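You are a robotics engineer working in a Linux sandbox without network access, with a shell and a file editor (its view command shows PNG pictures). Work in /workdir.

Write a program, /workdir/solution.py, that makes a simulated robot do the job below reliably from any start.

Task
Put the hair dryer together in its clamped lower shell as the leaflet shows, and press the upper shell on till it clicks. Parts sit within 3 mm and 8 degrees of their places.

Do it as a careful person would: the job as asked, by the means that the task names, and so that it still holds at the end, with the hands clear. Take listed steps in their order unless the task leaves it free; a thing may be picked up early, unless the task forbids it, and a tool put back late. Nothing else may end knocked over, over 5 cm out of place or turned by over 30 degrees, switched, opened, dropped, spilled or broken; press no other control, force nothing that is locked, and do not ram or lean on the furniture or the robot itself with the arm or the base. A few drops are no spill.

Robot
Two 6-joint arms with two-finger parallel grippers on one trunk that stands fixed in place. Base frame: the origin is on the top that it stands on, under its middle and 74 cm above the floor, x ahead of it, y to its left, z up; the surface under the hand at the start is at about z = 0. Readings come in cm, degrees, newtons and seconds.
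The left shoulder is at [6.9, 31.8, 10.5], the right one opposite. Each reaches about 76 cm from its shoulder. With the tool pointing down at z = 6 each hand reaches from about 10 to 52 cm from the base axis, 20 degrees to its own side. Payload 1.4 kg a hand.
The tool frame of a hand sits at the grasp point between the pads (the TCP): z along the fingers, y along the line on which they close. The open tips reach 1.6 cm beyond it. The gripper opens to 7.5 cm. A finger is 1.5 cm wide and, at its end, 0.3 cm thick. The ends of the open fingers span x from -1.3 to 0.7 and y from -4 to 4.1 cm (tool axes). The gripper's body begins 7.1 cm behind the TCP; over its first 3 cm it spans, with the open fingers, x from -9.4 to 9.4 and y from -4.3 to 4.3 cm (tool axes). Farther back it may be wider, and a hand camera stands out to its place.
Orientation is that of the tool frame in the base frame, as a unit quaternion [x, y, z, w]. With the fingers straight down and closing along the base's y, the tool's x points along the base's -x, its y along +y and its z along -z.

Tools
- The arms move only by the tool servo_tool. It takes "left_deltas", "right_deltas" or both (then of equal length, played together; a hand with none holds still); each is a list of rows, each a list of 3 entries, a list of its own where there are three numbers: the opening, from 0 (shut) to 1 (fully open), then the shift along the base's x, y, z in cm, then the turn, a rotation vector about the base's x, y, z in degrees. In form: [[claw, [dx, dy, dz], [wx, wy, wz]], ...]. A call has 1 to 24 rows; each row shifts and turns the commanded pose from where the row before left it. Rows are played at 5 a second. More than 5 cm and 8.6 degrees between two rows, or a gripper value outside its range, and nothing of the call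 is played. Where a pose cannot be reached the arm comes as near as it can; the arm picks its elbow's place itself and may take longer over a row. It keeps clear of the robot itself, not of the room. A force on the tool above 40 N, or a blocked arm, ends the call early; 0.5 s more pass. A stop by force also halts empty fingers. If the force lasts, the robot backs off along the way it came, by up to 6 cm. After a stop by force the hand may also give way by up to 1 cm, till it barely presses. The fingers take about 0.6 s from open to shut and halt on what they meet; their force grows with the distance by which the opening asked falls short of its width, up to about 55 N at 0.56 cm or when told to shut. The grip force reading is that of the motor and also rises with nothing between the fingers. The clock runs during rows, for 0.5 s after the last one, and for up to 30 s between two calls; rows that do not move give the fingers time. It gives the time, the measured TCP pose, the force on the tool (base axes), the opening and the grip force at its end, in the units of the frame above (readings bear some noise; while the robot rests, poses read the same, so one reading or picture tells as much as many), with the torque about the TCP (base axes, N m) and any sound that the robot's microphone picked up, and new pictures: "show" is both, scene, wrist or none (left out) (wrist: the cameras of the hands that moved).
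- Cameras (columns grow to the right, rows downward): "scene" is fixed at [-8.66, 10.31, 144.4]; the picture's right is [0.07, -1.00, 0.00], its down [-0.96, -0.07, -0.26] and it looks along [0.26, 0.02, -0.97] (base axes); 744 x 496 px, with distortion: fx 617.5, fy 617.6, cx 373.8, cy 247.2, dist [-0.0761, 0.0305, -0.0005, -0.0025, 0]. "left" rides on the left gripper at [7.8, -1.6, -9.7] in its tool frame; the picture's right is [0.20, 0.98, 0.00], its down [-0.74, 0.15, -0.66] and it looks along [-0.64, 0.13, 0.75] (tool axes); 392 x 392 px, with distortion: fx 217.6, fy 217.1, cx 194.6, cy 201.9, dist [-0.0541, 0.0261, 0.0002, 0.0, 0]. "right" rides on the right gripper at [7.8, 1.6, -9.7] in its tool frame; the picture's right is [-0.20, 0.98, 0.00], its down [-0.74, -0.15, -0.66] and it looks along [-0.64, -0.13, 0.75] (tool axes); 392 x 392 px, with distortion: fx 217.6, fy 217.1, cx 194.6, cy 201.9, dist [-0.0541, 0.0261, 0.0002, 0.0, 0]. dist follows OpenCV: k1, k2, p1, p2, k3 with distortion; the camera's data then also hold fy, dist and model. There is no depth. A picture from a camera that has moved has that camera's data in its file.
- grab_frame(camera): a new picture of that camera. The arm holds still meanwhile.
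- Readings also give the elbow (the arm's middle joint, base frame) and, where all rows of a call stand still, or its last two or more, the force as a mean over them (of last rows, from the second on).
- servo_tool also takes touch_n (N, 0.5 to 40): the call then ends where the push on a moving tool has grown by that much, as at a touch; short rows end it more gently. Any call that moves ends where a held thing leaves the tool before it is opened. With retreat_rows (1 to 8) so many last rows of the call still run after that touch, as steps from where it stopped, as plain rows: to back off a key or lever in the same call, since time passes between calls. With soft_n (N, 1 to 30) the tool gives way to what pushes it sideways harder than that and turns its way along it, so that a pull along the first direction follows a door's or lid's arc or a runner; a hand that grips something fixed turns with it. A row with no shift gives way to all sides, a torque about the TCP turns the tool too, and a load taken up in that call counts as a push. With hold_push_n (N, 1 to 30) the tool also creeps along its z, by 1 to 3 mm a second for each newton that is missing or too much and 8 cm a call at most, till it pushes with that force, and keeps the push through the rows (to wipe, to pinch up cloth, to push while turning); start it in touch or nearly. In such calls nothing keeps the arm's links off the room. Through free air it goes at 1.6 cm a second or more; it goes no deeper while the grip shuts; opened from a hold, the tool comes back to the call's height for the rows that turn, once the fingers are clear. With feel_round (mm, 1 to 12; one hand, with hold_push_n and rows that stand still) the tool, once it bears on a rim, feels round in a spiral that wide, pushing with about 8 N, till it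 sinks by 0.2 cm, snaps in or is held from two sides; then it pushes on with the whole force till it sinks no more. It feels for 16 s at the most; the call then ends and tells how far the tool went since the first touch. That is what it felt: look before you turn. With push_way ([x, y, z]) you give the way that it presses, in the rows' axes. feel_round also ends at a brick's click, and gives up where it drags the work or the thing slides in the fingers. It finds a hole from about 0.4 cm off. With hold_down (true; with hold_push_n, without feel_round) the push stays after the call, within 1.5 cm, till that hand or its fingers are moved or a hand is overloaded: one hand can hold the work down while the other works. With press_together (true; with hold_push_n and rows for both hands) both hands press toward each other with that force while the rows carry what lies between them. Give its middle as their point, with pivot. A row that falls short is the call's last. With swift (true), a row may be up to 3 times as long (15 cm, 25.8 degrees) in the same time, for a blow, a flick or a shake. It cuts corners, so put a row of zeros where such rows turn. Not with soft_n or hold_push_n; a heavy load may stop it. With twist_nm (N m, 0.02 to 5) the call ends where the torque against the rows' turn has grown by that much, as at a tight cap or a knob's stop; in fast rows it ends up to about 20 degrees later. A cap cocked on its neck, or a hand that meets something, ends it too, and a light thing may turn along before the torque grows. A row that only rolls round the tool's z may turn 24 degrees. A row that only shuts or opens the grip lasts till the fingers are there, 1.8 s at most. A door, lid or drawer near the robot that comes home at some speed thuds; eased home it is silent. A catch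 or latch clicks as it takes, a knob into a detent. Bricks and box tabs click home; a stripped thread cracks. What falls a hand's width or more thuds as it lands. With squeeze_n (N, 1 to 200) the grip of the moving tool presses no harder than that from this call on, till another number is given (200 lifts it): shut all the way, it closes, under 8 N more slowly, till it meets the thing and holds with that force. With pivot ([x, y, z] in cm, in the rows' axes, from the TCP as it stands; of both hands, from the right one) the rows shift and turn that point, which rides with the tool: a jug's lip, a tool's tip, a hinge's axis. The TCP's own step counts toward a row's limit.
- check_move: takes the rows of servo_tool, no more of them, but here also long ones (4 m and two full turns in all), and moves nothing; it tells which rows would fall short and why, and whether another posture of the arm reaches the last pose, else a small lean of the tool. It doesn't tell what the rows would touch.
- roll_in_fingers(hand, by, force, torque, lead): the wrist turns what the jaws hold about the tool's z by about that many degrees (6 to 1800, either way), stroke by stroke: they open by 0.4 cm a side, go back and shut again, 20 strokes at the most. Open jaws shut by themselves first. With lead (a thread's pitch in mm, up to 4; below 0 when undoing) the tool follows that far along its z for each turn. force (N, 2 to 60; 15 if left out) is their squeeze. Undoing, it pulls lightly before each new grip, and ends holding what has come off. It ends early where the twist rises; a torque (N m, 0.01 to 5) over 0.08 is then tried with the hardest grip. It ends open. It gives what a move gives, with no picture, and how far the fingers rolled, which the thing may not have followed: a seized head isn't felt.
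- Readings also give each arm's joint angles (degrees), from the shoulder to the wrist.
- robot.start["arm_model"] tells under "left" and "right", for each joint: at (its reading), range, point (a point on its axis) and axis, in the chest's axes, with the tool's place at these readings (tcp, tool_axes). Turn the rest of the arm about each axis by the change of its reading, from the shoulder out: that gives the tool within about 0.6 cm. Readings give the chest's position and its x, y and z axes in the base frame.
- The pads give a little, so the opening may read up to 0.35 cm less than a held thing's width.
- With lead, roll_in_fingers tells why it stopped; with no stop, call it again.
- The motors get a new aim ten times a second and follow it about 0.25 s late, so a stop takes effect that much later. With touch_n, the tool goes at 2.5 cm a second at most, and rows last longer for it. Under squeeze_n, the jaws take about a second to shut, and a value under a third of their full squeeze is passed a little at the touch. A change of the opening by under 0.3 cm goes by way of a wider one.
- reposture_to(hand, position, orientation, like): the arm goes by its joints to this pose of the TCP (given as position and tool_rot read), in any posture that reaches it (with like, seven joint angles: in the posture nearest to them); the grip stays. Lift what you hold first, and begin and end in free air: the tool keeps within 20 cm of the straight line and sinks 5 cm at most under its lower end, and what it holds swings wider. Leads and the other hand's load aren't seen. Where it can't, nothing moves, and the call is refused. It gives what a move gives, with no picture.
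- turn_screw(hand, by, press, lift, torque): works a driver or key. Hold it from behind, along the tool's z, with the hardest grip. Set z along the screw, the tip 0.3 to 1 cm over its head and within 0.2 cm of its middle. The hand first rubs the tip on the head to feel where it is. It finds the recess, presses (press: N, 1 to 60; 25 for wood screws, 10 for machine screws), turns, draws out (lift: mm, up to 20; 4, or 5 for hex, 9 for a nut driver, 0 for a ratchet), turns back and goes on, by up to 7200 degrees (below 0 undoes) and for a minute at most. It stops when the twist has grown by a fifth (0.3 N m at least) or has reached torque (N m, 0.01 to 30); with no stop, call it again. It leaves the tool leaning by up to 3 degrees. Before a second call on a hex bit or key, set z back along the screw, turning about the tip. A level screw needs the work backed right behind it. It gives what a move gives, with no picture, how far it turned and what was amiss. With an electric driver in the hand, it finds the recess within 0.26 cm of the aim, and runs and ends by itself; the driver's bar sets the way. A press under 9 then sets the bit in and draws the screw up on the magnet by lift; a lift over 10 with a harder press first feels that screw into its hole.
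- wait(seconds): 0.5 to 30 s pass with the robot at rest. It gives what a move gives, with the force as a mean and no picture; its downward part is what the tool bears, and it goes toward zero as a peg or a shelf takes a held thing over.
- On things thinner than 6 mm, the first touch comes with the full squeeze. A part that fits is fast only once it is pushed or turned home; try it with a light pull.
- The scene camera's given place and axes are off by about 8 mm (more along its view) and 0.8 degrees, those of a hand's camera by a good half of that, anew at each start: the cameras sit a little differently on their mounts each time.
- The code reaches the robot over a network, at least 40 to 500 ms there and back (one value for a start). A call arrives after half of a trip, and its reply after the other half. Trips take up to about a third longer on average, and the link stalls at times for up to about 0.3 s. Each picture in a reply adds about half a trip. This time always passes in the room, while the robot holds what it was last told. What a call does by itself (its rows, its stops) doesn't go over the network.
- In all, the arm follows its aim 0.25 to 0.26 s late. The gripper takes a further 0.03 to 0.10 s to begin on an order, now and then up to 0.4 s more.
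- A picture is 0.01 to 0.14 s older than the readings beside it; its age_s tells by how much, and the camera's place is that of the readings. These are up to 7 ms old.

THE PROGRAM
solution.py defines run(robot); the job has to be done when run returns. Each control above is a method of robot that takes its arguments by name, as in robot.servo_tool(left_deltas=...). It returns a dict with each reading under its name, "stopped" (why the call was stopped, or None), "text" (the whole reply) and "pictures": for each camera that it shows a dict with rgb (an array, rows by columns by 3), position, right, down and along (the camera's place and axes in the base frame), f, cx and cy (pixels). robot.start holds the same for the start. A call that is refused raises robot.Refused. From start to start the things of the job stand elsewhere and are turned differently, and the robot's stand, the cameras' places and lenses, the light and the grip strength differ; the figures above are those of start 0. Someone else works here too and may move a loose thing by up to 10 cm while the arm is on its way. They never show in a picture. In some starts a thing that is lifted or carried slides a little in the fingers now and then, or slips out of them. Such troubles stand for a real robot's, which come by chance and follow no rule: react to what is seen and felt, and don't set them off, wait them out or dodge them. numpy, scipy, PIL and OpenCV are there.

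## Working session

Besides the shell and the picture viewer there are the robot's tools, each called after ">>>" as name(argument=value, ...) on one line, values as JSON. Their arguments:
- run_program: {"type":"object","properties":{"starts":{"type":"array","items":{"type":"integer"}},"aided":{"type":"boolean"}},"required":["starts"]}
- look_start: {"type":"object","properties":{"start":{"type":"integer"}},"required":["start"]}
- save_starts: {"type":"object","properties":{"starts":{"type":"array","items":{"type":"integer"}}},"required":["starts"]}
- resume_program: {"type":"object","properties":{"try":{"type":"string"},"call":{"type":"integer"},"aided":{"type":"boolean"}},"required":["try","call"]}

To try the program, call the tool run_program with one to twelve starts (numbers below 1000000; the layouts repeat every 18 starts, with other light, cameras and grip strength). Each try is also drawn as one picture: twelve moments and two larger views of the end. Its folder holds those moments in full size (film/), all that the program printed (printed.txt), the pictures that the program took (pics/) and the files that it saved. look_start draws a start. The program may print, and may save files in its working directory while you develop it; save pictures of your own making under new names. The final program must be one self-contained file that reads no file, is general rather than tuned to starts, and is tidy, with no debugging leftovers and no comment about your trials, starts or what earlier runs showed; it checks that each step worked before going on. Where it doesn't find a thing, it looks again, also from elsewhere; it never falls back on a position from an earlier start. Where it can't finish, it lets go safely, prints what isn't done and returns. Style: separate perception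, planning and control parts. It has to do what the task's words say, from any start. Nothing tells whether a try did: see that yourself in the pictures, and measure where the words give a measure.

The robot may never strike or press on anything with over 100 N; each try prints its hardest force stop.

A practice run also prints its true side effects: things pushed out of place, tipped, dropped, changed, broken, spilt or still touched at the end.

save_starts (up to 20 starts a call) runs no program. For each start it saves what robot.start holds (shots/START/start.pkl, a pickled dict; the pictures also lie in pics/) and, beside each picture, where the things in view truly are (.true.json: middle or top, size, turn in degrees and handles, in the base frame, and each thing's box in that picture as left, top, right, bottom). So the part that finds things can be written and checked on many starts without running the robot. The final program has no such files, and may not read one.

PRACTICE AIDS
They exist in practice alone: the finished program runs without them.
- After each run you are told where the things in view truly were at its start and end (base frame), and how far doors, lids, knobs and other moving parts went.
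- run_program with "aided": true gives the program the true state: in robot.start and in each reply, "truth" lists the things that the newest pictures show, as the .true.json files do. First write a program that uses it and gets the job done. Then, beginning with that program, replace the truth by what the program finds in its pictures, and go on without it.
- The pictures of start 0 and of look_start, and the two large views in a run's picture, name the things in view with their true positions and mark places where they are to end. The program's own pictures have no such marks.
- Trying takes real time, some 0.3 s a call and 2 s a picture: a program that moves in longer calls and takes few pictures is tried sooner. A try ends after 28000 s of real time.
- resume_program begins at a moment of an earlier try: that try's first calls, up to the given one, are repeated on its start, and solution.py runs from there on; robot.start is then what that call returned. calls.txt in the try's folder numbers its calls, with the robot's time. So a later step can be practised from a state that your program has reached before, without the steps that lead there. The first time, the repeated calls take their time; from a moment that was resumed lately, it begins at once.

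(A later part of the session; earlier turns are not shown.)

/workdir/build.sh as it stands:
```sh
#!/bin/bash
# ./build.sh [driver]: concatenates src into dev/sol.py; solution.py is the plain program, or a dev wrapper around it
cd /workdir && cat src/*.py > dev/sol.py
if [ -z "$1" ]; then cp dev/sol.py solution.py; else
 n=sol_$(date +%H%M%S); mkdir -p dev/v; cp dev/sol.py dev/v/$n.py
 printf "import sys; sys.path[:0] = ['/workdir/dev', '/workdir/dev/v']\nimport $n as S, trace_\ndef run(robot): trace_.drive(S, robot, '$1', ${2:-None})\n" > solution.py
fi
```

```bash
cd /workdir && ./build.sh job && cat tmp/fake.py dev/replay.py tmp/r2.py && (OMP_NUM_THREADS=1 python tmp/r1.py 0 1 2 3 4 5 6 7 8 > tmp/o1 & OMP_NUM_THREADS=1 python tmp/r1.py 9 10 11 12 13 14 15 16 17 > tmp/o2; wait; cat tmp/o1 tmp/o2)
```

```text
# kinematic stand-in robot, to test the planning code without the simulator
import sys,pickle,json,glob; sys.path.insert(0,'/workdir/dev')
import sol as S, numpy as np
from scipy.spatial.transform import Rotation
def truth(s):
    d={}
    for s2 in (s%18+18,s):
      for f in glob.glob(f'/workdir/shots/{s2}/pics/*.true.json'):
        j=json.load(open(f))
        for t in (j if isinstance(j,list) else j.get('things',j)): d[t['name']]=t
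    return d
class Fake:
    Refused=ValueError
    def __init__(s,n):
        s.start=pickle.load(open(f'/workdir/shots/{n}/start.pkl','rb')); s.start['truth']=list(truth(n).values()); s.state={k:v for k,v in s.start.items() if k!='pictures'}; s.state.update(stopped=None,text=''); s.rows=0
    def servo_tool(s,**kw):
        for h in S.HANDS:
            T=S.read_pose(s.state,h)
            for c,p,w in kw.get(h+'_deltas',[]):
                assert np.linalg.norm(p)<=5 and np.linalg.norm(w)<=8.6
                T=S.stepped(T,p+w); s.state[h+'_opening']=7.5*c; s.rows+=1
                assert S.joint_room(S.joint_angles(h,T))>-1
            s.state[h+'_position']=T[:3,3]; s.state[h+'_tool_rot']=Rotation.from_matrix(T[:3,:3]).as_quat()
        return dict(s.state)
    def grab_frame(s,camera): return {'pictures':{camera:s.start['pictures'][camera]}}
if __name__=='__main__':
    import trace_,os; os.chdir('/workdir/tmp')
    for n in sys.argv[1:]:
        r=Fake(int(n)); trace_.drive(S,r,'survey',('heat switch',)); print('rows',r.rows)
import sys,re; sys.path.insert(0,'/workdir/dev')
import sol as S, numpy as np, trace_
from mos import mosaic
from show import *
np.set_printoptions(precision=2, suppress=True, linewidth=190)
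NAMES={'upper shell':'upper dryer shell'}
PART={p.name:p for p in S.PARTS}
def yaw(T): return np.degrees(np.arctan2(T[1,0]-T[0,1],T[0,0]+T[1,1]))
def replay(run):
    """world, survey pictures, close views {call: (part name, picture)}, truth"""
    C=trace_.load(run); w=S.World(C[0][2]); truth={}
    tags={int(m[1]):m[2] for m in re.finditer(r'VIEW (\d+) \w+ (.*?) \d\.\d',open(f'/workdir/runs/{run}/printed.txt').read())}
    views={}
    for n,(name,kw,r) in enumerate(C):
        for t in r.get('truth',[]): truth[t['name']]=t
        if 'left_position' in r: w.read(r)
        for cam,p in r.get('pictures',{}).items():
            pic=w.picture(cam,p); pic.n=n
            if n in tags: views[n]=(tags[n],pic); continue
            if cam!='scene': pic.ok=w.calibrate(pic)
            if cam=='scene' or n: w.survey.append(pic)
    return w,views,truth
import sys; sys.path.insert(0,'dev'); sys.path.insert(0,'tmp')
from r1 import *
for s,k in eval(sys.argv[1]):
    w=world(s)
    for p in S.PARTS[:k]: w.put(p,w.pose(S.LOWER_SHELL)@p.seat,[.1]*6)
    p=S.PARTS[k]; r=S.Router(w,p); last=len(r.places)-1; T=w.pose(p)
    print(s,p.name,T[:3,3],'yaw %.0f'%yaw(T),'dist',[round(S.length((T[:3,3]-S.BASE[h])[:2]),1) for h in S.HANDS],'reachable picks',np.isfinite(r.costs[:,last]).sum(),'seat moves',np.isfinite(r.costs[:,:r.seat_count]).any(1).sum())
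    rows=[]
    for m in np.flatnonzero(np.isfinite(r.costs[:,last])):
        h,g=r.moves[m]; q=r.postures(h,g,np.array([last])).reshape(-1,6); sp=r.spaces[h]; op=min(g.width+.5,7.5); gap=sp.gaps(q,op).min()
        c,rad=S.robot_balls(h,q,op); names={t.name:min((b.placed(w.pose(t)).distance(c[:,7:])-rad[7:]).min() for b in t.blocks) for t in w.known if t is not p}
        n=min(names,key=names.get); rows.append((gap,h,'lean%.0f'%(180-S.tilt_of(T@g.T)),g.width,n,round(names[n],2),'low %.2f'%sp.measure(q,op)[1].min(),'wall %.1f'%(w.wall_distance(c[:,5:])-rad[5:]).min()))
    for row in sorted(rows,key=lambda x:-x[0])[:2]: print('     ',round(row[0],2),*row[1:])
    best=[(S.joint_room(r.postures(h,g,np.array([last]))).ravel(),h,180-S.tilt_of(T@g.T),g.width,r.postures(h,g,np.array([last]))[0,0]) for h,g in r.moves]
    print('     best room',*sorted(best,key=lambda b:-b[0].min())[0])
0 heat:L0>L10(2.2) fan :L10(1.8) nozz:L10(0.4) lint:L10(0.2) inta:L10(0.3) cool:R10>L0(2.5) heat:L0(0.3) spee:L0(0.3) capa:L10(0.6) cord:R0>L0(2.3) uppe:R30>L0(3.2) 8s
1 heat:L20>L10(2.7) fan :L10(0.1) nozz:L10(0.4) lint:L10(0.2) inta:L10(0.3) cool:L10(0.6) heat:L0(0.3) spee:L0(0.4) capa:L0(0.3) cord:R0>L0(2.3) uppe:R20>L0(2.7) 7s
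2 heat:L0>L0(2.2) fan :L10(0.2) nozz:L10(0.4) lint:L10(0.2) inta:L10(0.3) cool:L0(0.3) heat:L10(0.6) spee:R30>L10(3.9) capa:R10(1.1) cord:L10(0.4) uppe:R0>L0(3.3) 9s
3 heat:L40>L10(4.0) fan :L10(0.1) nozz:L10(0.4) lint:L10(0.4) inta:L20(0.5) cool:L10(0.7) heat:R20>L0(3.0) spee:NONE capa:R10(1.1) cord:NONE uppe:R20(0.6) 9s
4 heat:L10(1.5) fan :L0>L10(2.3) nozz:L10(0.4) lint:L10(0.2) inta:L10(0.3) cool:R0>L0(3.1) heat:L0(0.3) spee:R20>L0(2.8) capa:L0(0.3) cord:R0>L0(2.3) uppe:R0>L0(2.5) 8s
5 heat:L10(0.1) fan :L40>L10(3.6) nozz:L10(0.4) lint:L10(0.2) inta:L10(0.3) cool:L0(0.3) heat:R0>L0(2.4) spee:L0(0.4) capa:L0(0.2) cord:R10>L0(2.4) uppe:R0>L0(2.4) 5s
6 heat:L10(0.1) fan :NONE nozz:L10(0.4) lint:L10(0.2) inta:L10(0.3) cool:R0>L0(2.4) heat:L0>L0(3.0) spee:R0>L0(2.4) capa:L0(0.3) cord:NONE uppe:R40(1.8) 7s
7 heat:L0(0.1) fan :L10(0.1) nozz:L10(0.4) lint:L10(0.2) ? cool:L0(0.3) heat:R0>L0(2.5) spee:L10(0.6) capa:R0>L0(2.3) cord:L0(0.2) uppe:R30(1.0) 5s
8 heat:L30>L10(8.9) fan :L10(0.5) nozz:L10(0.4) lint:L10(0.2) inta:L10(0.3) cool:L0(0.3) heat:L20>L0(2.7) ? capa:R0>L0(2.4) cord:L10(0.8) uppe:R0>L0(3.2) 5s
9 heat:L0(0.6) fan :L20(0.5) nozz:L10(0.4) lint:L20(0.5) inta:L20(0.6) cool:R30>L10(3.5) heat:R0>L10(3.0) spee:R40>L10(4.6) capa:NONE cord:NONE uppe:NONE 8s
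10 heat:L0>L0(2.2) fan :L10(0.3) nozz:L10(0.4) lint:L10(0.2) inta:L10(0.3) cool:L0(0.3) heat:L0(0.3) spee:L0(0.4) capa:R0>L0(2.6) cord:L20(0.8) uppe:R20>L0(3.7) 7s
11 heat:L10(0.1) fan :L10(0.4) nozz:L10(0.4) lint:L10(0.2) inta:L10(0.3) cool:L0(0.3) heat:L0(0.4) spee:NONE capa:R0>L0(2.3) cord:L0(0.2) uppe:R10>L0(2.7) 8s
12 heat:L10(0.6) fan :L10(0.2) nozz:L10(0.4) lint:L10(0.2) inta:L10(0.3) cool:L0(0.3) heat:L0(0.4) spee:L10(0.6) capa:L0(0.2) cord:L10(0.4) uppe:R40(1.6) 7s
13 heat:L0(0.2) fan :L10(0.1) nozz:L10(0.4) lint:L10(0.2) inta:L10(0.3) cool:R0>L0(2.6) heat:L0(0.3) spee:R10>L0(3.1) capa:R0(0.5) cord:R10>L0(2.8) uppe:R20(0.5) 8s
14 heat:L10(0.1) fan :L20(0.8) nozz:L10(0.4) lint:L10(0.2) inta:L10(0.3) cool:L0(0.4) heat:R0>L0(2.4) spee:R20>L0(2.7) capa:L0(0.2) cord:R0>L0(2.3) uppe:R20>L0(2.7) 7s
15 heat:L20>L10(2.5) fan :L10(0.8) nozz:L10(0.4) lint:L10(0.2) inta:L10(0.3) cool:L0(0.4) heat:R10>L0(2.6) ? capa:R0>L0(2.4) cord:L0(0.2) uppe:R10>L0(2.7) 5s
16 heat:L0(0.1) fan :L10(0.1) nozz:L10(0.4) lint:L10(0.2) ? cool:R0>L0(2.5) heat:L0(0.3) ? capa:L0(0.3) ? uppe:R30(1.0) 4s
17 heat:L10(0.3) fan :L10(0.1) nozz:L10(0.4) lint:L10(0.2) inta:L10(0.3) ? heat:L0(0.4) spee:L0(0.3) ? cord:R0>L0(2.3) uppe:R30>L0(3.9) 4s
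```

```bash
cd /workdir && OMP_NUM_THREADS=1 python tmp/r2.py "[(3,7),(3,9),(6,1),(6,9),(9,8),(9,9),(9,10),(11,7)]"; ls shots/3/pics shots/9/pics; ls start* 
```

```text
3 speed switch [ 55.  -13.9   1. ] yaw 141 dist [np.float64(65.8), np.float64(51.6)] reachable picks 28 seat moves 114
      -0.35 right lean30 1.4 leaflet -0.18 low 0.50 wall 12.3
      -0.98 right lean20 2.2 leaflet -0.98 low 1.11 wall 13.7
     best room [60.89 62.75] left 70.0 2.2 [ -42.77   48.75   -1.6  -117.11    3.54    1.29]
3 cord sleeve [ 41.7  -44.88   1.2 ] yaw 4 dist [np.float64(83.0), np.float64(38.7)] reachable picks 14 seat moves 52
      -1.18 right lean0 2.2 upper shell 7.28 low 0.81 wall -2.5
      -1.18 right lean0 2.2 upper shell 7.54 low 1.41 wall -2.5
     best room [59.35 55.5 ] right 30.0 2.2 [-26.46  13.28  25.65 -65.39  14.68  26.99]
6 fan motor [45.18 57.2   3.6 ] yaw 130 dist [np.float64(47.7), np.float64(95.6)] reachable picks 0 seat moves 54
     best room [ 3.9  -7.12] left 19.99999999999997 4.0 [ 48.    53.45 -44.65  -5.9  -19.8   81.5 ]
6 cord sleeve [ 15.51 -29.09   1.2 ] yaw -163 dist [np.float64(59.8), np.float64(9.6)] reachable picks 19 seat moves 33
      -0.53 right lean40 2.2 upper shell 10.92 low 0.87 wall 15.1
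      -0.78 right lean40 2.2 upper shell 11.01 low 0.41 wall 15.1
     best room [21.87 21.06] right 10.000000000000028 2.2 [  6.79 -41.45  63.13 -31.52   1.76  10.06]
9 capacitor [62.3  9.7  1.1] yaw -155 dist [np.float64(59.8), np.float64(68.9)] reachable picks 8 seat moves 66
      -0.58 left lean50 1.8 lower shell 0.46 low -0.58 wall 22.1
      -0.96 left lean50 1.8 lower shell 0.56 low -0.96 wall 22.1
     best room [49.35 54.19] right 79.99999999999999 1.8 [  38.46   58.24   -9.31 -128.65  -13.25   -2.38]
9 cord sleeve [56.31 18.13  1.2 ] yaw 129 dist [np.float64(51.7), np.float64(69.6)] reachable picks 10 seat moves 32
      -1.07 left lean20 2.2 leaflet -0.37 low 1.23 wall 16.8
      -1.19 left lean20 2.2 leaflet -0.49 low 0.67 wall 16.9
     best room [54.27 54.27] left 50.0 2.2 [ -4.54  32.62   6.96 -78.96 -33.73 -34.08]
9 upper shell [77.8  13.04  0.2 ] yaw -134 dist [np.float64(73.8), np.float64(83.7)] reachable picks 0 seat moves 34
     best room [-99. -99.] left 130.0 3.6 [  0.33    nan    nan    nan -33.23 146.66]
11 speed switch [44.7 28.4  1. ] yaw -39 dist [np.float64(38.7), np.float64(70.1)] reachable picks 29 seat moves 64
      -0.49 left lean20 2.2 heater coil 0.21 low 1.17 wall 21.0
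      -0.51 left lean20 1.4 intake grille 0.19 low 0.56 wall 20.5
     best room [52.17 56.95] left 40.0 2.2 [  6.23  10.67  32.83 -74.07 -27.15 -37.67]
shots/3/pics:
000_left.json
000_left.png
000_left.true.json
000_right.json
000_right.png
000_right.true.json
000_scene.json
000_scene.png
000_scene.true.json

shots/9/pics:
000_left.json
000_left.png
000_left.true.json
000_right.json
000_right.png
000_right.true.json
000_scene.json
000_scene.png
000_scene.true.json
pics
```

```bash
cd /workdir && python - <<'E'
import cv2,numpy as np
ims=[cv2.imread(f'shots/{s}/pics/000_scene.png') for s in (9,27,3,11)]
cv2.imwrite('tmp/a.png',np.vstack([np.hstack(ims[:2]),np.hstack(ims[2:])]))
E
ls runs
```

```text
002_start1
003_start4
004_start10
005_start2
005_start3
007_start23
007_start4
008_start0
008_start11
008_start13
008_start15
008_start3
008_start5
008_start8
008_start9
009_start1
009_start12
010_start1
010_start12
011_start12
012_start1
012_start12
013_start0
013_start10
013_start14
013_start2
013_start4
013_start7
014_start19
014_start22
014_start26
014_start30
014_start31
014_start32
014_start33
014_start34
014_start35
014_start41
015_start9
```

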